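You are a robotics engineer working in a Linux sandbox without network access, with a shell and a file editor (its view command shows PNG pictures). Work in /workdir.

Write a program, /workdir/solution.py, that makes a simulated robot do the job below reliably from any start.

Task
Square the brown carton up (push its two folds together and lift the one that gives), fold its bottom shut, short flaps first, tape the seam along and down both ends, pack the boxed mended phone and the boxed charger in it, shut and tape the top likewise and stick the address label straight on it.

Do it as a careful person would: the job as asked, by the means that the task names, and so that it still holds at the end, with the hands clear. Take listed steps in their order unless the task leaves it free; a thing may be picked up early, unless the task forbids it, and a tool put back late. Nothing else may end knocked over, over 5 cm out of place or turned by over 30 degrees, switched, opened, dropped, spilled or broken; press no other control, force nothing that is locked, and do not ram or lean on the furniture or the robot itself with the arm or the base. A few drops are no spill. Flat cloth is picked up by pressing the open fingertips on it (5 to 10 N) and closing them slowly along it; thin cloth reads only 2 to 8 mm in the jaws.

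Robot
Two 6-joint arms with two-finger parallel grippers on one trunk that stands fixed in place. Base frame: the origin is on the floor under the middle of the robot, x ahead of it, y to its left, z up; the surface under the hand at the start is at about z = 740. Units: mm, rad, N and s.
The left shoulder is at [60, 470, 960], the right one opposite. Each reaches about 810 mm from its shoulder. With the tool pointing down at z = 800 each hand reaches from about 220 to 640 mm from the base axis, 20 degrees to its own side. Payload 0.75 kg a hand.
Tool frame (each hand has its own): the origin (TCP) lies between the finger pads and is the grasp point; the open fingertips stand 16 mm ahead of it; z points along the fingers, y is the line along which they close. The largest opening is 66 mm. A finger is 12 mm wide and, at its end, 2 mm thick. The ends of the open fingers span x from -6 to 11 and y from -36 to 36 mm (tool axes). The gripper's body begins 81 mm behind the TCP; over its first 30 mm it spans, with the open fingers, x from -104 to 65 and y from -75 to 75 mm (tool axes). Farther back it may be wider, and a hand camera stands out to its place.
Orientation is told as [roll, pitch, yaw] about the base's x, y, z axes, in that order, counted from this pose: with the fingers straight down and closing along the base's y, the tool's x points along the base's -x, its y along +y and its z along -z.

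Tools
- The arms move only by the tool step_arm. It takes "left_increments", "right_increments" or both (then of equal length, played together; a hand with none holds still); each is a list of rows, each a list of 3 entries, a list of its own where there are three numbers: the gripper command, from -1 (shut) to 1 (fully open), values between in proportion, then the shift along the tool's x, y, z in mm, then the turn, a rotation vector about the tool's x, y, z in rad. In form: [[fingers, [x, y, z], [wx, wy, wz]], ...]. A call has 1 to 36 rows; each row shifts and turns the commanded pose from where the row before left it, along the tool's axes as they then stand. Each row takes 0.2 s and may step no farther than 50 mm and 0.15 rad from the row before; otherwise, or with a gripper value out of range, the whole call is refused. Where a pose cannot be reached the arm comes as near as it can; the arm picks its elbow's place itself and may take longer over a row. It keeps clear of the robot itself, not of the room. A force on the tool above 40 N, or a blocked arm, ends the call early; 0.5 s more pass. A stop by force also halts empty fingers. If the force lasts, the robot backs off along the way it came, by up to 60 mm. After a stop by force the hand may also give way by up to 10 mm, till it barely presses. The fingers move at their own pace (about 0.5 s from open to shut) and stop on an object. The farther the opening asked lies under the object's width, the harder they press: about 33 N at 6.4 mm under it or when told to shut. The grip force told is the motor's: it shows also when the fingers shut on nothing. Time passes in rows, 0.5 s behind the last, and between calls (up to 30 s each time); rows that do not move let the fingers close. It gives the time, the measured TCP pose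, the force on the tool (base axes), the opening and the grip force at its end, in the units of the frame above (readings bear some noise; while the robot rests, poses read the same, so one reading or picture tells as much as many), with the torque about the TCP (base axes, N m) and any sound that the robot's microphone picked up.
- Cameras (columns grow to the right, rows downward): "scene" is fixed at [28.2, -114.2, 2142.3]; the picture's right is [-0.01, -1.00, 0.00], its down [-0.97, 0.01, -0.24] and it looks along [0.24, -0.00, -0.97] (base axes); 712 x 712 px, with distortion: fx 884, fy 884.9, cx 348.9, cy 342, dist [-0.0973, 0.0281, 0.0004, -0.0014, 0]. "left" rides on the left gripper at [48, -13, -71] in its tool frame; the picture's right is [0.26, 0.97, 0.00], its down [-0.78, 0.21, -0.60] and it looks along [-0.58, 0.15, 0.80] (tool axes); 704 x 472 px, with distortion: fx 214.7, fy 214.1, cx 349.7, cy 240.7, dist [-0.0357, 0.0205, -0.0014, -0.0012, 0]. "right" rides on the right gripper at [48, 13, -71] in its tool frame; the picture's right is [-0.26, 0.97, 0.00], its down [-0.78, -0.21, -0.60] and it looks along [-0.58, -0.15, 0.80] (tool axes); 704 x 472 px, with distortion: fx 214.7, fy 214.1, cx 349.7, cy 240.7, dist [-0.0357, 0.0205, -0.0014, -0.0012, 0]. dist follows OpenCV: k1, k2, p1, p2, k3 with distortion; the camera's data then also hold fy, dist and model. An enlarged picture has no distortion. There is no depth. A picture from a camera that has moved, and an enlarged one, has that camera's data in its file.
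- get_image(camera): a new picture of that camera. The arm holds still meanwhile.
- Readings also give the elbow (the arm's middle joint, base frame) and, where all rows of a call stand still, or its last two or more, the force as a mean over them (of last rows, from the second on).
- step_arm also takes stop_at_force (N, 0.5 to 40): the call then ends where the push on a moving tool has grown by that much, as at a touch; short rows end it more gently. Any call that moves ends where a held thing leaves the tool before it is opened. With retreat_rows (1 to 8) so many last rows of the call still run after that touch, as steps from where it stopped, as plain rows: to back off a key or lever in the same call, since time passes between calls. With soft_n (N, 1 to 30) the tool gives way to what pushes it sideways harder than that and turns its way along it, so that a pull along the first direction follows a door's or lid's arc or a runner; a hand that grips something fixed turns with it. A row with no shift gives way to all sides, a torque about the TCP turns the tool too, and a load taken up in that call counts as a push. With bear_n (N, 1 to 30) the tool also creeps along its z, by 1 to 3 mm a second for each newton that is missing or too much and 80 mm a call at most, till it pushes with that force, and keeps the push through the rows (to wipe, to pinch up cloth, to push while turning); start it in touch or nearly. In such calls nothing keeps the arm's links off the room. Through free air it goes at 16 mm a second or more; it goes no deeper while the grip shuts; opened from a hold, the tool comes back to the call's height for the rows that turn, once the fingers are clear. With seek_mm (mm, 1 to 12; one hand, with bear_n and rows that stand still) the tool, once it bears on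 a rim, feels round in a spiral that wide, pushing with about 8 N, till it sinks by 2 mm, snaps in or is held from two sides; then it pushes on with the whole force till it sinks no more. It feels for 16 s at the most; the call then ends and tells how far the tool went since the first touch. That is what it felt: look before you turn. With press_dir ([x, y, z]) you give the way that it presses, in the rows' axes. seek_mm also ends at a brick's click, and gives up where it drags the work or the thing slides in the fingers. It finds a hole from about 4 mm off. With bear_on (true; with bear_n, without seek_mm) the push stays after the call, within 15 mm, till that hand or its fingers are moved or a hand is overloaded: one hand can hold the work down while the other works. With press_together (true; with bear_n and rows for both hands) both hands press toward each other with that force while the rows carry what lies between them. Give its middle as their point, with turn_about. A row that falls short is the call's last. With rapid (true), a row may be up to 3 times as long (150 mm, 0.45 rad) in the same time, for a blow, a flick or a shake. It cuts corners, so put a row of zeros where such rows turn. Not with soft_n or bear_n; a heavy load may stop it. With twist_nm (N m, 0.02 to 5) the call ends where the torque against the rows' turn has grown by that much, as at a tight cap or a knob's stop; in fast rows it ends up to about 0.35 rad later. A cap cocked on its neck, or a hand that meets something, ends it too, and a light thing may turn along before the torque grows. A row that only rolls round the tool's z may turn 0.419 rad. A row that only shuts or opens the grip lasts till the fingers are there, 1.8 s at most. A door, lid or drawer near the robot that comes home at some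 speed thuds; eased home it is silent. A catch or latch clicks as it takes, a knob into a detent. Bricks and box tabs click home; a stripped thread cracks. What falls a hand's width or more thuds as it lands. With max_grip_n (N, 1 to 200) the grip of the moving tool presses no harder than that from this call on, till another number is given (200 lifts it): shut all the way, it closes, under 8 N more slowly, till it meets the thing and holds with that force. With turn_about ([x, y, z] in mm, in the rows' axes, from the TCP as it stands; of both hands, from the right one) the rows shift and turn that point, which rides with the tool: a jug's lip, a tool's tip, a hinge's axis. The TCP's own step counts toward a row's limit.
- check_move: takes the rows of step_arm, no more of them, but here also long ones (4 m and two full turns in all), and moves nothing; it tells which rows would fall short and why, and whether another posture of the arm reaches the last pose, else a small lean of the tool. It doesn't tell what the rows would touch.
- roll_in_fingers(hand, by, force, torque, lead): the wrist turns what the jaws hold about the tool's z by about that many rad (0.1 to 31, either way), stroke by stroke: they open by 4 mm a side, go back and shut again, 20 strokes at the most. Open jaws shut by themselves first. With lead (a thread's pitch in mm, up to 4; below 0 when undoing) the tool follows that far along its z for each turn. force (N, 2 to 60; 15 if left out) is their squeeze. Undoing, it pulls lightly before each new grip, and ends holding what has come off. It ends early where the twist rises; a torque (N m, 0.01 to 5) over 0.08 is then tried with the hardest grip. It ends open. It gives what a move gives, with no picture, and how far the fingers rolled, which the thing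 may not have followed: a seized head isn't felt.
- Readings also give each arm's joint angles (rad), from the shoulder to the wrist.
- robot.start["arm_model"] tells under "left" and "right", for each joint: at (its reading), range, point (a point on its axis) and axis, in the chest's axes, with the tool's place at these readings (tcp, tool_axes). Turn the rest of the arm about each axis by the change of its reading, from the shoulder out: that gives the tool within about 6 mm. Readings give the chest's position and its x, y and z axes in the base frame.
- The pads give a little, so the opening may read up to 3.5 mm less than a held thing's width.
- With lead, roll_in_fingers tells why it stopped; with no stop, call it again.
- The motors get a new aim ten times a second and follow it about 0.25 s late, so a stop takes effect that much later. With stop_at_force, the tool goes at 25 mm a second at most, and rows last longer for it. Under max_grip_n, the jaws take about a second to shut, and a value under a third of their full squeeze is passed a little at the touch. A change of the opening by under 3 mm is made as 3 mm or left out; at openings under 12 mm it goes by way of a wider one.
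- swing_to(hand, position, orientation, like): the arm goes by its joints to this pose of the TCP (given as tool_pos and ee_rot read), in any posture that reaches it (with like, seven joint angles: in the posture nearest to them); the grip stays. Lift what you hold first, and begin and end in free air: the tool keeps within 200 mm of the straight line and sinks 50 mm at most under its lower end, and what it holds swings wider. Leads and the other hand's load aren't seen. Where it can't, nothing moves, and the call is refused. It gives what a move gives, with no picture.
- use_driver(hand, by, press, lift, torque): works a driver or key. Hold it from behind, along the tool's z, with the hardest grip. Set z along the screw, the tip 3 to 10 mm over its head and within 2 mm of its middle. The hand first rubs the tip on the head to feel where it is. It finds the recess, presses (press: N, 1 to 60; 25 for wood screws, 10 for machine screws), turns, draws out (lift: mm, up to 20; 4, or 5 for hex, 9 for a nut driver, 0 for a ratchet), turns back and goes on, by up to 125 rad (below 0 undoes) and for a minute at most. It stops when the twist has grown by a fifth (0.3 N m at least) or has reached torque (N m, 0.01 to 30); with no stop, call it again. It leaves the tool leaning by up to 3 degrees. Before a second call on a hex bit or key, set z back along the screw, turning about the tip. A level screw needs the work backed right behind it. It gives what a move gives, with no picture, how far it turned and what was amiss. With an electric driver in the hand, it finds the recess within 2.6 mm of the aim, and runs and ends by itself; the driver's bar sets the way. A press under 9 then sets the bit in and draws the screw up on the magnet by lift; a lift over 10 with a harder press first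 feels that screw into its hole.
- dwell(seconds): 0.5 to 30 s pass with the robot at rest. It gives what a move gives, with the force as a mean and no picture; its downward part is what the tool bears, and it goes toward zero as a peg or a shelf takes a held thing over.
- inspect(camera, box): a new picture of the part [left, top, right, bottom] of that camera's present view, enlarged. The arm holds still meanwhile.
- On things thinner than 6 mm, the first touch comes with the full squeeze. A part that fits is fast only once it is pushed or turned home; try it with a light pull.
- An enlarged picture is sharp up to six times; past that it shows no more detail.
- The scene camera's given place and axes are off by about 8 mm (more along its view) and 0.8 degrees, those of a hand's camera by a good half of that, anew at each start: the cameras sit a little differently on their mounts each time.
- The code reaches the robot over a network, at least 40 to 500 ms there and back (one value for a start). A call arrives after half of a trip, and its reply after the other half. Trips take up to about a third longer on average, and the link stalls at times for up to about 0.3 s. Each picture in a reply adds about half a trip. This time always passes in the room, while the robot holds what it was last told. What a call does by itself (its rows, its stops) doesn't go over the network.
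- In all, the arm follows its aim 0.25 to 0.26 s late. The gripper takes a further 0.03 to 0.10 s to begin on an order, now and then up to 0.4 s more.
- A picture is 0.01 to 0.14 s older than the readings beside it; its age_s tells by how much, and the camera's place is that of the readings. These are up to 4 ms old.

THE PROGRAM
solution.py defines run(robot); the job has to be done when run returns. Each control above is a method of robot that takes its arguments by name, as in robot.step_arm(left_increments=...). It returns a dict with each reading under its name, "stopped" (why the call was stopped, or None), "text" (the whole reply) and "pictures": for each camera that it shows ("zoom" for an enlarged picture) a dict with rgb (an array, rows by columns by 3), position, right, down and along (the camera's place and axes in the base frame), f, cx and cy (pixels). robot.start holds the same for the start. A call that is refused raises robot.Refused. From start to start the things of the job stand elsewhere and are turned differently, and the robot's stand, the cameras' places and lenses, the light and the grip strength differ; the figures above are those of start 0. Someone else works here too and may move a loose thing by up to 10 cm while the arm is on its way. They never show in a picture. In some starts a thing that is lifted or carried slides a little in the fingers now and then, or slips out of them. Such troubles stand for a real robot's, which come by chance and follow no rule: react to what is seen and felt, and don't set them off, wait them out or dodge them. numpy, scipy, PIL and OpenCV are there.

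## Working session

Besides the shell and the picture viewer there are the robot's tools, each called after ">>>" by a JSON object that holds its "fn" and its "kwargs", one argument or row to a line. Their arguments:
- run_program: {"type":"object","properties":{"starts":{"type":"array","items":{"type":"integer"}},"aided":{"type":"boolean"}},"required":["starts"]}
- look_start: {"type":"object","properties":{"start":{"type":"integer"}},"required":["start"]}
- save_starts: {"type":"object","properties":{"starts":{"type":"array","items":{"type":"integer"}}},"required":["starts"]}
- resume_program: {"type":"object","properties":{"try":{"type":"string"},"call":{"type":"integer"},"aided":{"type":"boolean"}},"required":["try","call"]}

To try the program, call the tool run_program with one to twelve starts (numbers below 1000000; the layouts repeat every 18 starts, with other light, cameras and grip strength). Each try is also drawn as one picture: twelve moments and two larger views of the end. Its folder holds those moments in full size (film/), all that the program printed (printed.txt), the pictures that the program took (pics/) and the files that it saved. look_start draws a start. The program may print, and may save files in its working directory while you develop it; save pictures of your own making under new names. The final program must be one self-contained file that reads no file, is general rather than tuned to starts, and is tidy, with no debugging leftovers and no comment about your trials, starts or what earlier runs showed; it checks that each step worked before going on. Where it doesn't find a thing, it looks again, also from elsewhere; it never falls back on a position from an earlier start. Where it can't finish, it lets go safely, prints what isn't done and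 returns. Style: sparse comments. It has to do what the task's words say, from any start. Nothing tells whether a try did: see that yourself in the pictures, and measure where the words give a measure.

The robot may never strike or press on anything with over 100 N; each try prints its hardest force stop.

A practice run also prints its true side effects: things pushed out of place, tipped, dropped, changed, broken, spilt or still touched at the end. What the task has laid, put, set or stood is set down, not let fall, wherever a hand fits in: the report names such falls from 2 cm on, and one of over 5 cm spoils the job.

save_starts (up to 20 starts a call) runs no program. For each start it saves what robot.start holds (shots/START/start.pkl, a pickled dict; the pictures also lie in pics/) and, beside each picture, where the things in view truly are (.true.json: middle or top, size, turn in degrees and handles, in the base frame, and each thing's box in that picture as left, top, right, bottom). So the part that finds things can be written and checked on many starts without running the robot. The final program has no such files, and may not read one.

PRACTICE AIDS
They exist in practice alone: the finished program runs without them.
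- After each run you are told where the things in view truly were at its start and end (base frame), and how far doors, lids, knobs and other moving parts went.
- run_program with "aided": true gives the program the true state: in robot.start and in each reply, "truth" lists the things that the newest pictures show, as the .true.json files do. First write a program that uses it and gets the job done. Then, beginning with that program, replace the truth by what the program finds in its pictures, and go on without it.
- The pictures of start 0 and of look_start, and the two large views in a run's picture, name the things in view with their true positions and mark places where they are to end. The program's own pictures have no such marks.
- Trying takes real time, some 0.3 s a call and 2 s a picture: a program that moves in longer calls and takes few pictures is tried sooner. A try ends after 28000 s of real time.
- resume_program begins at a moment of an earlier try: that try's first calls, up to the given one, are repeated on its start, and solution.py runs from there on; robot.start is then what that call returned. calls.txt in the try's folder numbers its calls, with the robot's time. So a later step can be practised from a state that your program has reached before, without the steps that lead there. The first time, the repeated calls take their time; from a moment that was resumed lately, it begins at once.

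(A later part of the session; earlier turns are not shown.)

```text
truly, at the start (base frame, mm): brown carton middle [404.0, -190.0, 742.0], turned -90.0 degrees; boxed mended phone middle [298.0, 17.0, 765.0], turned 150.0 degrees; brown carton inside top [359.0, -190.0, 818.0], turned -90.0 degrees; boxed charger middle [384.0, 160.0, 755.0], turned 1.0 degrees; address label middle [515.0, 55.0, 815.0], turned -90.0 degrees; brown carton back wall middle [405.0, -340.0, 751.0], turned to 178.0 degrees (shut 90.0, open 0.0); brown carton back bottom flap middle [316.0, -340.0, 751.0], turned to 0.0 degrees (shut 90.0, open 0.0); brown carton back top flap middle [494.0, -339.0, 751.0], turned to 0.0 degrees (shut 90.0, open 0.0); brown carton front bottom flap middle [315.0, -190.0, 742.0], turned to 0.0 degrees (shut 90.0, open 0.0); brown carton left wall middle [404.0, -155.0, 748.0], turned to 2.0 degrees (shut 90.0, open 0.0); brown carton front top flap middle [493.0, -189.0, 742.0], turned to 0.0 degrees (shut 90.0, open 0.0); brown carton left bottom flap middle [319.0, -155.0, 748.0], turned to 0.0 degrees (shut 90.0, open 0.0); label feeder middle [541.0, 55.0, 777.0], turned -90.0 degrees; brown carton left top flap middle [489.0, -154.0, 748.0], turned to 0.0 degrees (shut 90.0, open 0.0); red tape gun middle [394.0, -571.0, 769.0], turned 10.0 degrees; grey caddy middle [391.0, 340.0, 764.0], turned -90.0 degrees
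truly, at the end (base frame, mm): brown carton middle [404.0, -190.0, 742.0], turned -90.0 degrees; boxed mended phone middle [254.0, 185.0, 795.0], turned -176.0 degrees; brown carton inside top [359.0, -190.0, 818.0], turned -90.0 degrees; boxed charger middle [281.0, 190.0, 755.0], turned 2.0 degrees; address label middle [515.0, 55.0, 815.0], turned -90.0 degrees; red tape gun middle [394.0, -571.0, 769.0], turned 10.0 degrees; red dust blower middle [450.0, 505.0, 800.0], turned -90.0 degrees; orange press pad middle [315.0, -754.0, 767.0], turned -90.0 degrees; press pad rest middle [315.0, -754.0, 752.0], turned -90.0 degrees; brown carton right bottom flap middle [321.0, -375.0, 744.0], turned to -0.0 degrees (shut 90.0, open 0.0)
truly, parts that move: brown carton back wall turns from 90 (shut) to 0 (open) degrees: 178 at the start, 178 to 178 on the way, 178 at the end; brown carton back bottom flap turns from 90 (shut) to 0 (open) degrees: 0 at the start, 0 to 0 on the way, 0 at the end; brown carton back top flap turns from 90 (shut) to 0 (open) degrees: 0 at the start, 0 to 0 on the way, 0 at the end; brown carton front bottom flap turns from 90 (shut) to 0 (open) degrees: 0 at the start, 0 to 0 on the way, 0 at the end; brown carton left wall turns from 90 (shut) to 0 (open) degrees: 2 at the start, 2 to 2 on the way, 2 at the end; brown carton front top flap turns from 90 (shut) to 0 (open) degrees: 0 at the start, 0 to 0 on the way, 0 at the end; brown carton left bottom flap turns from 90 (shut) to 0 (open) degrees: 0 at the start, 0 to 0 on the way, 0 at the end; brown carton left top flap turns from 90 (shut) to 0 (open) degrees: 0 at the start, 0 to 0 on the way, 0 at the end
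  @90 step 1 Trying again: the charger is not where it was put
  @103 step 1 Trying again: stopped in row 1 (left hand): the held thing left the tool; the commanded pose is now the measured one
  @154 step 1 Trying again: the charger was not found
  @187 step 1 Trying again: stopped in row 3 (left hand): the held thing left the tool; the commanded pose is now the measured one
  @198 step 1 Trying again: the charger may have been moved
  @218 step 1 Giving up: stopped in row 6 (left hand): the force on the tool passed its limit at 46 N (the readings are from after the stop); the commanded pose is now the measured one
NOT DONE from 1 make room
calls 228 cpu 64

start 43: the program ran to its end; ended at 1423 s after 670 calls; force stops 0; side effects: none; picture: runs/103_start43/film.png
truly, at the start (base frame, mm): brown carton middle [362.0, -165.0, 742.0], turned -84.0 degrees; boxed mended phone middle [337.0, 72.0, 765.0], turned 77.0 degrees; brown carton inside top [318.0, -170.0, 818.0], turned -84.0 degrees; boxed charger middle [447.0, 110.0, 755.0], turned 86.0 degrees; address label middle [548.0, 79.0, 815.0], turned -94.0 degrees; brown carton left wall middle [358.0, -130.0, 748.0], turned to 2.0 degrees (shut 90.0, open 0.0); brown carton back wall middle [377.0, -314.0, 751.0], turned to 178.0 degrees (shut 90.0, open 0.0); brown carton left bottom flap middle [274.0, -139.0, 748.0], turned to 0.0 degrees (shut 90.0, open 0.0); brown carton front bottom flap middle [274.0, -174.0, 742.0], turned to 0.0 degrees (shut 90.0, open 0.0); brown carton left top flap middle [443.0, -122.0, 748.0], turned to 0.0 degrees (shut 90.0, open 0.0); brown carton back bottom flap middle [289.0, -323.0, 751.0], turned to 0.0 degrees (shut 90.0, open 0.0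); brown carton front top flap middle [450.0, -156.0, 742.0], turned to 0.0 degrees (shut 90.0, open 0.0); brown carton back top flap middle [465.0, -305.0, 751.0], turned to 0.0 degrees (shut 90.0, open 0.0); label feeder middle [574.0, 77.0, 777.0], turned -94.0 degrees; red tape gun middle [444.0, -521.0, 769.0], turned 10.0 degrees
truly, at the end (base frame, mm): brown carton middle [380.0, -216.0, 792.0], turned -179.0 degrees; boxed mended phone middle [391.0, -142.0, 770.0], turned -89.0 degrees; brown carton inside top [379.0, -140.0, 748.0], turned -179.0 degrees; boxed charger middle [337.0, -141.0, 762.0], turned -88.0 degrees; address label middle [373.0, -112.0, 845.0], turned -90.0 degrees; orange press pad middle [365.0, -704.0, 767.0], turned -90.0 degrees; press pad rest middle [365.0, -704.0, 752.0], turned -90.0 degrees; red dust blower middle [500.0, 555.0, 800.0], turned -90.0 degrees; red tape gun middle [442.0, -522.0, 769.0], turned 10.0 degrees
truly, parts that move: brown carton left wall turns from 90 (shut) to 0 (open) degrees: 2 at the start, 2 to 134.8 on the way, 87.5 at the end; brown carton back wall turns from 90 (shut) to 0 (open) degrees: 178 at the start, 45.2 to 178 on the way, 92.5 at the end; brown carton left bottom flap turns from 90 (shut) to 0 (open) degrees: 0 at the start, 0 to 155.4 on the way, 89.7 at the end; brown carton front bottom flap turns from 90 (shut) to 0 (open) degrees: 0 at the start, -1.6 to 90.4 on the way, 90 at the end; brown carton left top flap turns from 90 (shut) to 0 (open) degrees: 0 at the start, 0 to 153.3 on the way, 92.9 at the end; brown carton back bottom flap turns from 90 (shut) to 0 (open) degrees: 0 at the start, 0 to 90.4 on the way, 90 at the end; brown carton front top flap turns from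 90 (shut) to 0 (open) degrees: 0 at the start, -48 to 90.4 on the way, 90.2 at the end; brown carton back top flap turns from 90 (shut) to 0 (open) degrees: 0 at the start, -39.7 to 90.4 on the way, 90.4 at the end
  @58 step 1 Trying again: stopped in row 1 (left hand): the held thing left the tool; the commanded pose is now the measured one
label [-2 27 2] skew -1.0 0
calls 670 cpu 91

start 44: the program ran to its end; ended at 1406 s after 746 calls; force stops 0; side effects: none; picture: runs/103_start44/film.png
truly, at the start (base frame, mm): brown carton middle [353.0, -244.0, 742.0], turned -78.0 degrees; boxed mended phone middle [374.0, 82.0, 765.0], turned -164.0 degrees; brown carton inside top [310.0, -253.0, 818.0], turned -78.0 degrees; boxed charger middle [289.0, -34.0, 755.0], turned -26.0 degrees; address label middle [536.0, 42.0, 815.0], turned -95.0 degrees; label feeder middle [562.0, 40.0, 777.0], turned -95.0 degrees; brown carton back top flap middle [471.0, -372.0, 751.0], turned to 0.0 degrees (shut 90.0, open 0.0); brown carton back wall middle [384.0, -390.0, 751.0], turned to 178.0 degrees (shut 90.0, open 0.0); brown carton front top flap middle [440.0, -225.0, 742.0], turned to 0.0 degrees (shut 90.0, open 0.0); brown carton left top flap middle [429.0, -192.0, 748.0], turned to 0.0 degrees (shut 90.0, open 0.0); brown carton left wall middle [346.0, -209.0, 748.0], turned to 2.0 degrees (shut 90.0, open 0.0); brown carton back bottom flap middle [297.0, -409.0, 751.0], turned to 0.0 degrees (shut 90.0, open 0.0); brown carton front bottom flap middle [266.0, -262.0, 742.0], turned to 0.0 degrees (shut 90.0, open 0.0); brown carton left bottom flap middle [263.0, -227.0, 748.0], turned to 0.0 degrees (shut 90.0, open 0.0);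 red tape gun middle [394.0, -571.0, 769.0], turned 10.0 degrees; leaflet middle [747.0, -313.0, 873.0], turned -98.0 degrees
truly, at the end (base frame, mm): brown carton middle [403.0, -233.0, 792.0], turned -179.0 degrees; boxed mended phone middle [416.0, -157.0, 770.0], turned 91.0 degrees; brown carton inside top [402.0, -156.0, 748.0], turned -179.0 degrees; boxed charger middle [361.0, -155.0, 762.0], turned -88.0 degrees; address label middle [396.0, -128.0, 845.0], turned -88.0 degrees; red tape gun middle [390.0, -569.0, 769.0], turned 10.0 degrees; red dust blower middle [450.0, 505.0, 800.0], turned -90.0 degrees; orange press pad middle [315.0, -754.0, 767.0], turned -90.0 degrees; press pad rest middle [315.0, -754.0, 752.0], turned -90.0 degrees
truly, parts that move: brown carton back top flap turns from 90 (shut) to 0 (open) degrees: 0 at the start, -39.5 to 90.4 on the way, 90.4 at the end; brown carton back wall turns from 90 (shut) to 0 (open) degrees: 178 at the start, 45.1 to 178 on the way, 92.6 at the end; brown carton front top flap turns from 90 (shut) to 0 (open) degrees: 0 at the start, -46.6 to 90.4 on the way, 90.2 at the end; brown carton left top flap turns from 90 (shut) to 0 (open) degrees: 0 at the start, 0 to 153 on the way, 92.6 at the end; brown carton left wall turns from 90 (shut) to 0 (open) degrees: 2 at the start, 2 to 134.9 on the way, 87.4 at the end; brown carton back bottom flap turns from 90 (shut) to 0 (open) degrees: 0 at the start, 0 to 90.4 on the way, 90 at the end; brown carton front bottom flap turns from 90 (shut) to 0 (open) degrees: 0 at the start, -0.1 to 90.4 on the way, 90 at the end; brown carton left bottom flap turns from 90 (shut) to 0 (open) degrees: 0 at the start, 0 to 154.4 on the way, 89.7 at the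 end
  @448 step 13 Trying again: the phone had to be fetched nearer first
  @465 step 13 Trying again: the phone had to be fetched nearer first
  @482 step 13 Trying again: the phone had to be fetched nearer first
  @499 step 13 Trying again: the phone had to be fetched nearer first
label [-2 28 2] skew 1.0 0
calls 746 cpu 179

start 45: the program ran to its end; ended at 1222 s after 632 calls; force stops 0; side effects: none; picture: runs/103_start45/film.png
truly, at the start (base frame, mm): brown carton middle [378.0, -125.0, 742.0], turned -92.0 degrees; boxed mended phone middle [313.0, 136.0, 765.0], turned 102.0 degrees; brown carton inside top [333.0, -123.0, 818.0], turned -92.0 degrees; boxed charger middle [458.0, 108.0, 755.0], turned -138.0 degrees; address label middle [608.0, 111.0, 815.0], turned -68.0 degrees; brown carton left bottom flap middle [294.0, -87.0, 748.0], turned to 0.0 degrees (shut 90.0, open 0.0); brown carton front bottom flap middle [289.0, -122.0, 742.0], turned to 0.0 degrees (shut 90.0, open 0.0); brown carton left wall middle [379.0, -90.0, 748.0], turned to 2.0 degrees (shut 90.0, open 0.0); brown carton back bottom flap middle [283.0, -272.0, 751.0], turned to 0.0 degrees (shut 90.0, open 0.0); brown carton back wall middle [372.0, -275.0, 751.0], turned to 178.0 degrees (shut 90.0, open 0.0); brown carton left top flap middle [464.0, -93.0, 748.0], turned to 0.0 degrees (shut 90.0, open 0.0); brown carton front top flap middle [466.0, -129.0, 742.0], turned to 0.0 degrees (shut 90.0, open 0.0); brown carton back top flap middle [461.0, -278.0, 751.0], turned to 0.0 degrees (shut 90.0, open 0.0)
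truly, at the end (base frame, mm): brown carton middle [401.0, -240.0, 792.0], turned 178.0 degrees; boxed mended phone middle [416.0, -164.0, 770.0], turned 88.0 degrees; boxed charger middle [356.0, -162.0, 762.0], turned 87.0 degrees; address label middle [399.0, -137.0, 846.0], turned -92.0 degrees; orange press pad middle [365.0, -654.0, 767.0], turned -90.0 degrees; press pad rest middle [365.0, -654.0, 752.0], turned -90.0 degrees; bare display middle [358.0, -758.0, 766.0], turned -90.0 degrees; cracked black glass middle [374.0, -758.0, 768.0], turned -90.0 degrees; red dust blower middle [500.0, 605.0, 800.0], turned -90.0 degrees
truly, parts that move: brown carton left bottom flap turns from 90 (shut) to 0 (open) degrees: 0 at the start, 0 to 154.7 on the way, 89.7 at the end; brown carton front bottom flap turns from 90 (shut) to 0 (open) degrees: 0 at the start, -0.2 to 90.5 on the way, 90 at the end; brown carton left wall turns from 90 (shut) to 0 (open) degrees: 2 at the start, 2 to 134.8 on the way, 87.8 at the end; brown carton back bottom flap turns from 90 (shut) to 0 (open) degrees: 0 at the start, 0 to 90.4 on the way, 90 at the end; brown carton back wall turns from 90 (shut) to 0 (open) degrees: 178 at the start, 45.2 to 178 on the way, 92.2 at the end; brown carton left top flap turns from 90 (shut) to 0 (open) degrees: 0 at the start, 0 to 153.1 on the way, 92.6 at the end; brown carton front top flap turns from 90 (shut) to 0 (open) degrees: 0 at the start, -40.9 to 90.4 on the way, 90.2 at the end; brown carton back top flap turns from 90 (shut) to 0 (open) degrees: 0 at the start, -37 to 90.3 on the way, 90.3 at the end
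label [-3 26 4] skew 0.0 0
calls 632 cpu 95

start 46: the program ran to its end; ended at 1258 s after 645 calls; force stops 0; side effects: none; picture: runs/103_start46/film.png
truly, at the start (base frame, mm): brown carton middle [277.0, -137.0, 742.0], turned -93.0 degrees; boxed mended phone middle [286.0, 149.0, 765.0], turned 159.0 degrees; brown carton inside top [232.0, -135.0, 818.0], turned -93.0 degrees; boxed charger middle [272.0, 44.0, 755.0], turned -8.0 degrees; address label middle [485.0, 119.0, 815.0], turned -108.0 degrees; label feeder middle [510.0, 111.0, 777.0], turned -108.0 degrees; brown carton back top flap middle [359.0, -291.0, 751.0], turned to 0.0 degrees (shut 90.0, open 0.0); brown carton front top flap middle [366.0, -141.0, 742.0], turned to 0.0 degrees (shut 90.0, open 0.0); brown carton left top flap middle [364.0, -106.0, 748.0], turned to 0.0 degrees (shut 90.0, open 0.0); brown carton back wall middle [270.0, -287.0, 751.0], turned to 178.0 degrees (shut 90.0, open 0.0); brown carton left wall middle [279.0, -102.0, 748.0], turned to 2.0 degrees (shut 90.0, open 0.0); leaflet middle [619.0, -195.0, 873.0], turned -89.0 degrees; brown carton back bottom flap middle [181.0, -283.0, 751.0], turned to 0.0 degrees (shut 90.0, open 0.0); brown carton left bottom flap middle [194.0, -98.0, 748.0], turned to 0.0 degrees (shut 90.0, open 0.0); brown carton front bottom flap middle [188.0, -133.0, 742.0], turned to 0.0 degrees (shut 90.0, open 0.0); grey caddy middle [341.0, 390.0, 764.0], turned -90.0 degrees
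truly, at the end (base frame, mm): brown carton middle [374.0, -213.0, 792.0], turned -175.0 degrees; boxed mended phone middle [381.0, -137.0, 771.0], turned 95.0 degrees; brown carton inside top [367.0, -136.0, 748.0], turned -175.0 degrees; boxed charger middle [323.0, -142.0, 762.0], turned -85.0 degrees; address label middle [359.0, -110.0, 845.0], turned -84.0 degrees; red dust blower middle [400.0, 555.0, 800.0], turned -90.0 degrees; orange press pad middle [265.0, -704.0, 767.0], turned -90.0 degrees; red tape gun middle [338.0, -522.0, 769.0], turned 11.0 degrees; press pad rest middle [265.0, -704.0, 752.0], turned -90.0 degrees; blue spray bottle middle [480.0, 550.0, 799.0], turned -90.0 degrees; cracked black glass middle [274.0, -808.0, 768.0], turned -90.0 degrees; bare display middle [258.0, -808.0, 766.0], turned -90.0 degrees
truly, parts that move: brown carton back top flap turns from 90 (shut) to 0 (open) degrees: 0 at the start, -40.2 to 90.4 on the way, 90.4 at the end; brown carton front top flap turns from 90 (shut) to 0 (open) degrees: 0 at the start, -45.9 to 90.4 on the way, 90.3 at the end; brown carton left top flap turns from 90 (shut) to 0 (open) degrees: 0 at the start, 0 to 153.7 on the way, 93.4 at the end; brown carton back wall turns from 90 (shut) to 0 (open) degrees: 178 at the start, 45 to 178 on the way, 92.5 at the end; brown carton left wall turns from 90 (shut) to 0 (open) degrees: 2 at the start, 2 to 135 on the way, 87.5 at the end; brown carton back bottom flap turns from 90 (shut) to 0 (open) degrees: 0 at the start, 0 to 90.4 on the way, 90 at the end; brown carton left bottom flap turns from 90 (shut) to 0 (open) degrees: 0 at the start, 0 to 154.1 on the way, 89.7 at the end; brown carton front bottom flap turns from 90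 (shut) to 0 (open) degrees: 0 at the start, -1.1 to 90.4 on the way, 90 at the end
label [-3 27 2] skew 1.0 0
calls 645 cpu 82
```

```bash
cd /workdir; f=$(find runs/103_start42 -name log.txt); cut -c1-190 $f | sed -n '12,260p' | grep -v "^[0-9]* step [0-9]* t[0-9]* r\[" 
```

```text
50 SEE survey L(400,-191,-90) th2.3 charger [383 159 755] sc0.66 err[-1 -1 0 -1] phone [296 17 765] sc0.69 err[-2 -0 0 -0] [388 -571 769] 9 n1 t0 sc0.67 true[394 -571 769] 10 tilt0 [513 53 8
50 DONE L(400,-191,-90) th2.3
50 ==== STEP 1 make room
51 SEE item phone [296 17 765] sc0.71 err[-2 -0 0 -0] 0.0s
52 step 27 t103 l[301 14 860] e[-0 1 1] F[-3 5 -0] Ty0.06 g65.9  
54 SEE confirm phone[61] 0.0s
55 step 6 t106 l[301 14 789] e[-1 0 -0] F[0 -2 2] Ty0.06 g65.9  
56 step 1 t108 l[300 14 787] e[-1 1 -2] F[-1 1 7] Ty0.18 g44.7  
57 step 3 t109 l[300 14 815] e[-2 1 -4] F[-0 -0 -5] Ty-0.12 g44.7  
58 step 4 t111 l[366 59 909] e[-0 1 -5] F[0 -0 -5] Ty-0.09 g44.7  
59 step 7 t113 l[559 195 924] e[-2 -0 -1] F[-10 6 -3] Ty-0.12 g44.7  
60 step 3 t114 l[561 196 834] e[-0 1 -1] F[1 -2 -0] Ty0.16 g44.7  
62 SEE held_item [-2 -0 -3] [0 -0 0] sc0.76 0.4s
63 step 7 t118 l[560 196 785] e[-1 1 -1] F[-1 2 5] Ty0.31 g44.7  
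64 step 1 t121 l[560 196 785] e[-1 1 -1] F[-2 2 0] Ty-0.01 g65.7  
65 step 3 t122 l[559 195 854] e[-2 -0 -2] F[-1 0 -3] Ty-0.08 g65.7  
66 step 23 t128 l[226 572 1144] e[-1 -1 1] F[2 2 3] Ty-0.11 g65.7  
70 SEE item phone [555 196 765] sc0.53 err[-1 -1 0 0] 3.1s
71 SEE item charger [383 159 755] sc0.67 err[-1 -1 0 -1] 0.0s
72 step 21 t139 l[391 161 841] e[2 2 1] F[-3 4 0] Ty0.07 g65.7  
74 SEE confirm charger[48] 0.0s
75 step 6 t142 l[389 159 769] e[-1 -1 -0] F[1 -1 2] Ty0.08 g65.7  
76 step 1 t144 l[389 159 769] e[-0 0 -1] F[1 -2 6] Ty0.30 g47.7  
77 step 3 t145 l[388 159 798] e[-2 -0 -2] F[-1 0 -5] Ty-0.09 g47.7  
78 step 2 t146 l[387 159 837] e[-2 0 -3] F[-1 1 -4] Ty-0.06 g47.7  
79 step 4 t148 l[276 178 853] e[-1 -2 -2] F[3 -4 -2] Ty0.07 g47.7  
80 step 2 t149 l[275 180 815] e[-2 -0 -0] F[1 -1 2] Ty0.05 g47.7  
82 SEE held_item [-1 -0 -1] [1 -0 0] sc0.73 0.3s
83 step 6 t153 l[276 181 769] e[-0 1 1] F[-2 0 11] Ty0.25 g47.7  
84 step 1 t155 l[276 181 769] e[-1 1 0] F[-1 -1 0] Ty0.04 g65.8  
85 step 3 t156 l[277 181 840] e[0 1 1] F[-0 1 -4] Ty-0.09 g65.8  
86 step 18 t161 l[229 572 1145] e[2 -1 2] F[1 -0 -3] Ty-0.10 g65.8  
90 SEE item charger [582 202 765] sc0.51 err[311 20 10 -1] 1.1s
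90 FAILED the charger is not where it was put clear_away:1958<step:2572
93 SEE item phone [555 196 765] sc0.52 err[-1 -1 0 0] 2.9s
96 SEE item charger [581 202 765] sc0.51 err[310 20 10 -1] 1.6s
97 step 24 t177 l[588 203 860] e[0 1 0] F[-8 5 -0] Ty0.15 g65.8  
99 SEE confirm charger[39] 0.0s
100 step 6 t180 l[589 203 788] e[1 1 -1] F[2 -1 2] Ty0.16 g65.8  
101 step 1 t182 l[589 203 787] e[1 1 -2] F[-3 2 6] Ty-0.02 g44.9  
102 step 3 t183 l[586 202 816] e[-3 0 -4] F[-0 -0 -3] Ty-0.14 g45.6  
103 step 8 t184 l[585 201 827] e[-3 -2 7] F[-8 4 -1] Ty-0.06 g0.0  stopped in row 1 (left hand): the held thing left the tool; the commanded pose is now the measured one
103 FAILED stopped in row 1 (left hand): the held thing left the tool; the commanded pose is now the measured one check:333<play:361<play:2462<glide:405<travel:475<enter:486<set_down:1939<cl
105 step 8 t188 l[586 199 910] e[1 -1 3] F[-8 5 -2] Ty-0.10 g0.0  
106 step 23 t193 l[227 571 1145] e[0 -1 2] F[3 1 3] Ty-0.15 g0.0  
110 SEE item phone [556 203 765] sc0.53 err[-0 -2 0 -0] 3.2s
113 SEE item charger [582 211 765] sc0.51 err[311 29 10 1] 1.1s
114 step 1 t203 l[226 572 1142] e[-1 -0 -1] F[-1 -0 0] Ty-0.09 g65.8  
115 step 23 t208 l[590 211 863] e[1 0 4] F[-8 5 -0] Ty0.12 g65.8  
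117 SEE confirm charger[38] 0.0s
118 step 6 t212 l[589 212 790] e[1 1 0] F[1 -1 2] Ty0.16 g65.8  
119 step 1 t213 l[589 211 789] e[1 0 -0] F[-4 3 4] Ty0.00 g44.9  
120 step 3 t215 l[586 211 813] e[-2 -0 -6] F[-0 1 -6] Ty-0.23 g44.9  
121 step 8 t217 l[355 187 918] e[0 -0 -3] F[4 -5 -3] Ty0.03 g44.9  
122 step 4 t219 l[278 179 835] e[1 -1 -0] F[5 -2 2] Ty0.10 g44.9  
124 SEE held_item [-2 -2 22] [3 -10 0] sc0.64 0.3s
125 step 4 t222 l[282 182 819] e[2 -0 9] F[-6 6 26] Ty0.28 g44.8  
126 step 1 t224 l[282 182 819] e[3 -0 9] F[1 -1 0] Ty0.04 g65.7  
127 step 3 t226 l[280 183 881] e[0 1 1] F[-1 -0 -3] Ty-0.09 g65.7  
128 step 17 t230 l[226 571 1140] e[-1 -2 -3] F[1 0 0] Ty-0.12 g65.7  
133 step 15 t236 l[285 198 1010] e[-0 -0 1] F[-4 4 -2] Ty0.10 g65.7  
137 step 4 t240 l[378 265 1009] e[2 -0 0] F[-4 2 -1] Ty0.04 g65.7  
141 step 5 t245 l[343 94 993] e[0 -1 0] F[-3 5 -0] Ty0.06 g65.7  
145 step 21 t252 l[227 571 1143] e[0 -1 -0] F[3 1 3] Ty-0.09 g65.7  
154 SEE item None 3.6s
154 FAILED the charger was not found find:1651<item:1702<g:2549<find:1887<clear_away:1957<step:2572
160 SEE item phone [252 190 765] sc0.60 err[5 8 -30 -1] 2.4s
161 step 17 t277 l[258 191 859] e[-1 1 -0] F[0 -1 4] Ty0.06 g65.7  
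163 SEE confirm phone[58] 0.0s
164 step 6 t281 l[257 192 790] e[-2 2 -0] F[0 -1 3] Ty0.06 g65.7  
165 step 1 t283 l[257 192 789] e[-2 2 -1] F[-0 -2 1] Ty-0.01 g44.7  
166 step 3 t284 l[258 190 818] e[-1 0 -2] F[-1 1 -6] Ty-0.07 g44.7  
167 step 8 t286 l[485 194 968] e[-1 0 -3] F[-8 5 -4] Ty-0.16 g44.7  
168 step 5 t288 l[561 196 834] e[-0 1 -1] F[-7 4 -2] Ty0.06 g44.7  
170 SEE held_item [-3 -0 -14] [1 0 -0] sc0.62 0.3s
171 step 8 t292 l[562 197 772] e[-0 2 -3] F[2 -1 -0] Ty0.10 g44.7  
172 step 1 t294 l[562 197 771] e[-1 1 -4] F[3 -2 1] Ty0.08 g65.7  
173 step 3 t295 l[561 196 845] e[-1 1 -0] F[0 0 -4] Ty-0.11 g65.7  
174 step 23 t300 l[229 571 1143] e[2 -1 1] F[3 1 4] Ty-0.10 g65.7  
178 SEE item phone [550 197 765] sc0.55 err[-1 -2 0 -0] 2.9s
181 SEE item charger [576 204 765] sc0.52 err[304 17 10 3] 1.4s
182 step 23 t314 l[584 206 860] e[1 2 1] F[-8 5 1] Ty0.17 g65.7  
184 SEE confirm charger[41] 0.0s
185 step 6 t317 l[584 204 790] e[1 -0 -0] F[2 -1 2] Ty0.15 g65.7  
186 step 1 t319 l[583 204 789] e[1 0 -1] F[-1 1 6] Ty0.08 g44.9  
187 step 3 t321 l[583 204 819] e[0 -0 29] F[-3 0 0] Ty-0.05 g0.0  stopped in row 3 (left hand): the held thing left the tool; the commanded pose is now the measured one
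187 FAILED stopped in row 3 (left hand): the held thing left the tool; the commanded pose is now the measured one check:333<play:361<play:2462<follow:387<go:390<pick:1917<fetch:1901<clear_aw
189 step 8 t324 l[583 203 899] e[-1 -1 -0] F[-0 -0 -4] Ty-0.10 g0.0  
190 step 23 t330 l[228 572 1145] e[1 -0 2] F[2 1 3] Ty-0.11 g0.0  
192 SEE item phone [548 203 765] sc0.57 err[-1 -3 0 -1] 0.0s
193 SEE item charger [574 207 755] sc0.56 err[302 20 0 4] 0.0s
194 step 1 t333 l[227 572 1141] e[0 -0 -2] F[0 0 2] Ty0.12 g65.9  
195 step 24 t339 l[581 207 840] e[-0 0 0] F[-7 3 1] Ty0.11 g65.9  
198 SEE confirm charger[14 0] 0.1s
198 FAILED the charger may have been moved confirm:1720<g:2549<pick:1909<fetch:1901<clear_away:1955<step:2572
199 step 8 t343 l[581 207 919] e[-0 0 -1] F[-10 4 -1] Ty-0.13 g65.9  
200 step 22 t348 l[229 572 1145] e[2 -0 2] F[3 -0 3] Ty-0.13 g65.9  
204 SEE item phone [548 204 765] sc0.53 err[-1 -2 0 -0] 3.3s
207 SEE item charger [574 207 755] sc0.58 err[302 20 0 4] 1.8s
208 step 24 t362 l[580 206 839] e[-1 -2 -0] F[-8 3 1] Ty0.13 g65.9  
209 SEE confirm charger[] 0.0s
210 step 6 t365 l[580 207 769] e[-1 -0 -1] F[2 -1 2] Ty0.15 g65.9  
211 step 1 t367 l[581 207 767] e[-0 -0 -3] F[-4 2 5] Ty-0.20 g44.7  
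212 step 3 t369 l[579 206 793] e[-2 -1 -7] F[-0 -1 -6] Ty-0.23 g44.7  
213 step 3 t370 l[505 201 839] e[-0 1 -5] F[8 -4 -4] Ty0.04 g44.7  
214 step 7 t372 l[277 180 854] e[0 -0 -0] F[3 -4 -4] Ty-0.01 g44.7  
215 step 2 t373 l[277 180 817] e[0 -1 3] F[4 -2 4] Ty0.08 g44.7  
217 SEE held_item [5 -1 2] [3 3 0] sc0.54 0.3s
218 step 6 t378 l[282 178 789] e[6 -3 -26] F[-2 1 5] Ty-0.11 g44.7  stopped in row 6 (left hand): the force on the tool passed its limit at 46 N (the readings are from after the stop); the c
218 FAILED stopped in row 6 (left hand): the force on the tool passed its limit at 46 N (the readings are from after the stop); the commanded pose is now the measured one check:333<play:361<
220 step 7 t381 l[282 178 867] e[-0 1 -2] F[1 2 -6] Ty-0.12 g44.7  
221 step 2 t382 l[279 183 818] e[-1 2 -1] F[0 -2 0] Ty-0.05 g44.7  
223 SEE held_item [4 -1 0] [4 -6 0] sc0.50 0.3s
224 step 6 t386 l[287 180 788] e[1 -2 14] F[-8 8 34] Ty0.52 g44.7  
225 step 1 t388 l[287 179 789] e[1 -3 16] F[-1 -0 2] Ty-0.05 g65.2  
226 step 3 t389 l[286 182 843] e[-0 -1 -0] F[-0 1 -3] Ty-0.05 g65.7  
227 step 18 t394 l[229 571 1144] e[2 -1 1] F[0 -0 -3] Ty-0.11 g65.7  
```

View /workdir/runs/103_start42/film.png

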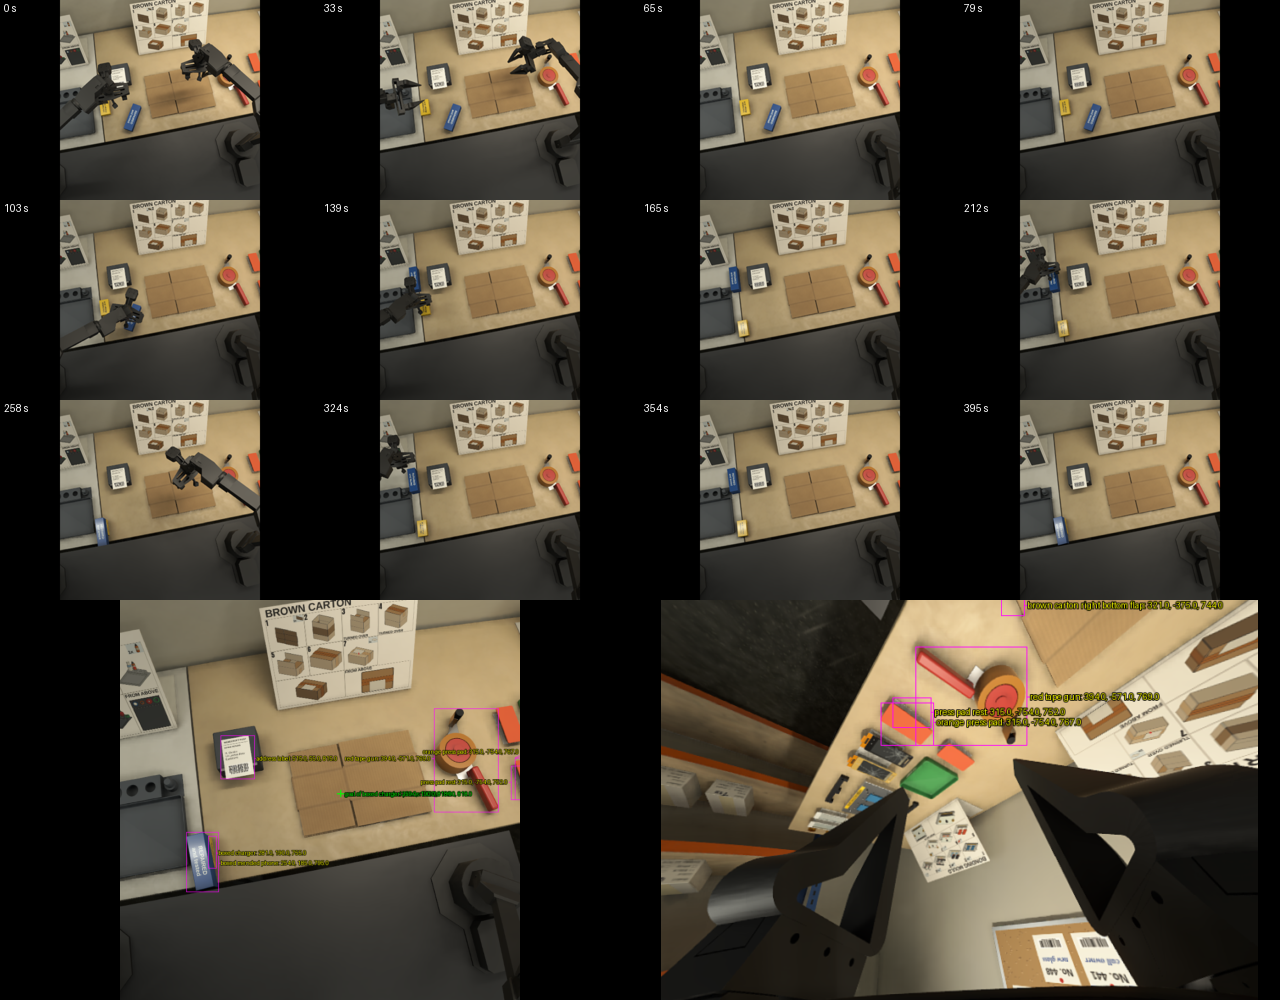

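```bash
cd /workdir && f=$(find runs/103_start36 -name log.txt); cut -c1-230 $f | awk '$1>=50 && $1<=75'; echo; f=$(find runs/103_start44 -name log.txt); cut -c1-200 $f | awk '($1>=50 && $1<=100 && /SEE|FAIL/) || ($1>=428 && $1<=520 && /SEE|FAIL|g4/)'; cat dev/off2.py
```

```text
50 SEE survey L(404,-110,-108) th2.1 charger [455 204 755] sc0.75 err[9 0 0 0] phone [279 124 765] sc0.64 err[8 1 0 0] [402 -470 769] 9 n1 t0 sc0.74 true[394 -471 769] 10 tilt0 [591 138 815] 2 sc0.76 err[9 1 0 0] front 210.0 25.9s
50 DONE L(404,-110,-108) th2.1
50 ==== STEP 1 make room
51 SEE item phone [279 124 765] sc0.64 err[8 1 0 0] 0.1s
52 step 20 t89 l[281 117 860] e[1 -1 0] F[-2 4 0] Ty0.04 g66.0  
54 SEE confirm phone[45] 0.0s
55 step 6 t92 l[280 117 809] e[-0 -1 -51] F[0 0 1] Ty0.04 g66.0  stopped in row 6 (left hand): the force on the tool passed its limit at 40 N (the readings are from after the stop); the commanded pose is now the measured one
55 FAILED stopped in row 6 (left hand): the force on the tool passed its limit at 40 N (the readings are from after the stop); the commanded pose is now the measured one check:333<play:361<play:2462<follow:387<go:390<pick:1910<fet
57 step 8 t95 l[280 117 890] e[-0 -0 1] F[-1 0 -3] Ty-0.06 g66.0  
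58 step 20 t99 l[232 568 1144] e[-0 -2 -1] F[3 0 2] Ty-0.15 g66.0  
62 SEE item phone [249 66 765] sc0.65 err[8 1 0 -0] 2.5s
63 step 24 t109 l[251 59 861] e[1 -1 1] F[-2 5 0] Ty0.06 g66.0  
65 SEE confirm phone[48] 0.0s
66 step 6 t112 l[250 60 789] e[-1 1 -1] F[1 -1 3] Ty0.04 g66.0  
67 step 1 t113 l[249 60 788] e[-1 0 -2] F[-2 1 8] Ty0.26 g44.6  
68 step 3 t114 l[248 61 816] e[-2 2 -4] F[-0 0 -6] Ty-0.07 g44.6  
69 step 13 t118 l[292 225 973] e[0 0 -2] F[4 -5 -2] Ty-0.06 g44.6  
70 step 4 t119 l[292 227 834] e[0 2 -1] F[1 -0 1] Ty0.07 g44.6  
72 SEE held_item [-1 -0 -2] [0 -0 0] sc0.75 0.3s
73 step 7 t122 l[292 227 789] e[1 2 1] F[-2 1 12] Ty0.30 g44.6  
74 step 1 t124 l[292 227 789] e[1 2 1] F[1 -1 0] Ty0.06 g65.6  
75 step 3 t126 l[292 226 856] e[0 1 -1] F[0 0 -3] Ty-0.05 g65.6  

50 SEE survey L(350,-244,-78) th-0.7 charger [285 -36 755] sc0.47 err[-4 -2 0 -1] phone [370 79 765] sc0.49 err[-4 -3 0 -1] [389 -571 769] 11 n1 t0 sc0.50 true[394 -571 769] 10 tilt0 [530 39 815] -5 s
53 SEE item phone [370 79 765] sc0.49 err[-4 -3 0 -0] 3.6s
56 SEE confirm phone[60] 0.0s
63 SEE held_item [-1 0 2] [-0 1 -0] sc0.76 0.3s
71 SEE item phone [416 147 765] sc0.52 err[-5 -4 0 -1] 3.6s
74 SEE item charger [285 -36 755] sc0.49 err[-4 -2 0 -1] 2.6s
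77 SEE confirm charger[58] 0.0s
84 SEE held_item [-1 0 0] [-0 0 0] sc0.78 0.3s
96 SEE item charger [269 166 755] sc0.68 err[-4 -1 0 0] 3.8s
99 SEE carton L(350,-245,-78) th-0.9 sc0.67 err[-3 -1 -0] true th2.0 0.6s
428 step 12 t839 l[311 -71 787] e[-1 2 -2] F[-3 10 1] Ty-0.13 g48.3  
433 SEE carton S(309,-36,-91) z842 s[1 -1] l[-16 -20] k-2.7 sc0.66 err[-4 -1 -1] true k-2.5 1.0s
433 SEE inside charger [307 -75 763] [42 25 15] sc0.51 err[-4 -2 1 -1] along 39 0.4s
434 SEE carton S(308,-37,-91) z842 s[1 -0] l[-16 -20] k-2.5 sc0.66 err[-4 -1 -1] true k-2.5 0.9s
434 SEE inside None 0.0s
435 SEE item phone [416 147 765] sc0.65 err[-5 -4 0 -1] 0.0s
439 SEE confirm phone[52] 0.0s
441 step 1 t864 l[419 146 787] e[-1 1 -2] F[0 -0 8] Ty-0.20 g44.6  
442 step 3 t865 l[418 146 815] e[-1 2 -3] F[-1 1 -5] Ty-0.07 g44.6  
443 step 2 t866 l[421 149 831] e[-2 1 -3] F[-1 1 -6] Ty-0.05 g44.6  
445 SEE held_item [-1 0 1] [-1 0 0] sc0.74 0.2s
446 step 6 t869 l[421 149 787] e[-1 0 -2] F[1 0 3] Ty0.25 g44.6  
448 FAILED the phone had to be fetched nearer first pack:2005<<lambda>:1819<step:2572
452 SEE carton S(308,-37,-91) z842 s[1 -0] l[-16 -21] k-2.7 sc0.67 err[-4 -1 -1] true k-2.5 0.9s
452 SEE inside None 0.0s
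453 SEE item phone [417 146 765] sc0.64 err[-5 -5 0 -1] 0.0s
456 SEE confirm phone[53] 0.0s
458 step 1 t889 l[419 144 787] e[-0 -1 -2] F[1 -0 5] Ty0.34 g44.6  
459 step 3 t890 l[419 144 814] e[-1 -0 -4] F[-1 1 -6] Ty-0.10 g44.6  
460 step 2 t891 l[422 149 829] e[-1 1 -5] F[-1 0 -6] Ty-0.10 g44.6  
462 SEE held_item [1 0 -0] [-0 -0 -0] sc0.75 0.3s
463 step 6 t894 l[423 150 787] e[-1 2 -2] F[0 -1 0] Ty0.04 g44.6  
465 FAILED the phone had to be fetched nearer first pack:2005<<lambda>:1819<step:2572
469 SEE carton S(308,-36,-91) z842 s[1 -0] l[-16 -20] k-2.8 sc0.67 err[-4 -1 -1] true k-2.5 0.9s
469 SEE inside None 0.4s
470 SEE item phone [418 148 765] sc0.63 err[-5 -4 0 -1] 0.0s
473 SEE confirm phone[53] 0.0s
475 step 1 t915 l[420 147 787] e[-1 1 -1] F[-0 3 9] Ty-0.35 g44.6  
476 step 3 t916 l[420 147 815] e[-1 1 -4] F[-0 0 -5] Ty-0.08 g44.6  
477 step 2 t917 l[421 149 830] e[-2 1 -3] F[-1 1 -5] Ty-0.05 g44.6  
479 SEE held_item [0 0 1] [-1 0 0] sc0.75 0.2s
480 step 6 t920 l[421 149 787] e[-1 1 -2] F[1 -1 1] Ty0.08 g44.6  
482 FAILED the phone had to be fetched nearer first pack:2005<<lambda>:1819<step:2572
486 SEE carton S(308,-37,-91) z842 s[1 -0] l[-16 -21] k-2.4 sc0.67 err[-4 -1 -1] true k-2.5 0.9s
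486 SEE inside None 0.0s
487 SEE item phone [418 148 765] sc0.64 err[-4 -4 0 -1] 0.0s
490 SEE confirm phone[53] 0.0s
492 step 1 t939 l[420 147 786] e[-1 1 -3] F[-0 -1 5] Ty0.04 g44.6  
493 step 3 t941 l[421 147 815] e[-0 1 -4] F[-0 1 -7] Ty-0.09 g44.6  
494 step 2 t942 l[422 149 830] e[-1 0 -3] F[-0 1 -6] Ty-0.11 g44.6  
496 SEE held_item [-1 0 -1] [-1 -0 -0] sc0.72 0.2s
497 step 6 t944 l[421 150 786] e[-1 2 -2] F[-1 -1 3] Ty0.34 g44.6  
499 FAILED the phone had to be fetched nearer first pack:2005<<lambda>:1819<step:2572
503 SEE carton S(308,-37,-91) z842 s[1 0] l[-16 -20] k-2.8 sc0.66 err[-4 -2 -1] true k-2.5 0.9s
503 SEE inside None 0.4s
504 SEE item phone [418 148 765] sc0.65 err[-4 -5 0 -1] 0.0s
507 SEE confirm phone[59] 0.0s
509 step 1 t965 l[424 146 788] e[0 1 -1] F[1 -1 9] Ty0.30 g44.6  
510 step 3 t966 l[422 146 816] e[-1 1 -4] F[-0 1 -5] Ty-0.13 g44.6  
511 step 4 t968 l[385 241 915] e[-1 0 -3] F[4 -4 -2] Ty-0.15 g44.6  
512 step 8 t970 l[425 143 1156] e[-0 1 -6] F[-4 6 -6] Ty-0.01 g44.6  
513 step 7 t972 l[314 -20 986] e[-2 -1 -2] F[-4 11 -7] Ty-0.12 g44.6  
515 SEE held_item [-1 0 1] [-0 1 0] sc0.78 0.3s
516 step 1 t974 l[314 -20 978] e[-1 -1 -5] F[4 -12 1] Ty0.12 g44.6  
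517 step 6 t976 l[315 -20 915] e[-1 -1 -3] F[1 -1 0] Ty0.08 g44.6  
518 SEE held_item [-1 -0 -0] [0 0 -0] sc0.78 0.3s
519 step 5 t978 l[313 -20 871] e[-1 -1 -3] F[1 -2 -0] Ty0.06 g44.6  
520 SEE held_item [1 0 0] [-0 -0 0] sc0.79 0.3s
exec(open('rec.py').read())
def crop(v,centre,half,n=712):
    reach=min(half*v.f[0]/norm(centre-v.c),v.size.min()/2-1);m=np.clip(v.project(centre),reach,v.size-reach);d=unit(np.r_[(m-v.middle)/v.f,1])
    w=View.__new__(View);w.__dict__.update(v.__dict__);k=n/2/reach;w.f=v.f*k;w.middle=(v.middle-m)*k+n/2;w.size=vec(n,n)
    w.rgb=cv2.warpAffine(v.rgb,np.array([[k,0,n/2-m[0]*k],[0,k,n/2-m[1]*k]]),(n,n),flags=cv2.INTER_CUBIC);return w
class FakeEyes:
    def __init__(s,views): s.views=views;s.n=0
    def calibrate(s): pass
    def picture(s,camera):
        c=[v for v in s.views if v.camera==camera]
        return min(c,key=lambda v:v.f[0]) if camera=='scene' else c[-1]
    def zoom(s,centre,half,whole=None):
        s.n+=1;c=[v for v in s.views if v.camera=='scene' and v.inside(v.project(centre+vec((1,1,0),(1,-1,0),(-1,1,0),(-1,-1,0))*half*.55)).all()]
        v=max(c,key=lambda v:v.f[0]) if c else s.picture('scene');return crop(v,centre,half)
class FakeRig:
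    def __init__(s,arm): s.arm,s.boxes,s.hull=arm,{'platform':PLATFORM},TABLE_TOP
    def park(s,*a): pass
    def enter(s,*a): print('  [elsewhere]',end='');raise Failed()
def sight(r):
    s=Sight.__new__(Sight);s.rig=FakeRig(r['arm']);s.eyes=FakeEyes(r['views']);s.table={};s.found={};s.doubted={};s.last=None;return s
SC=[]
_f=fitted
def fitted(m,p,x=None,**o):
    f=_f(m,p,x,**o);SC.append((m,[p],f));return f
```

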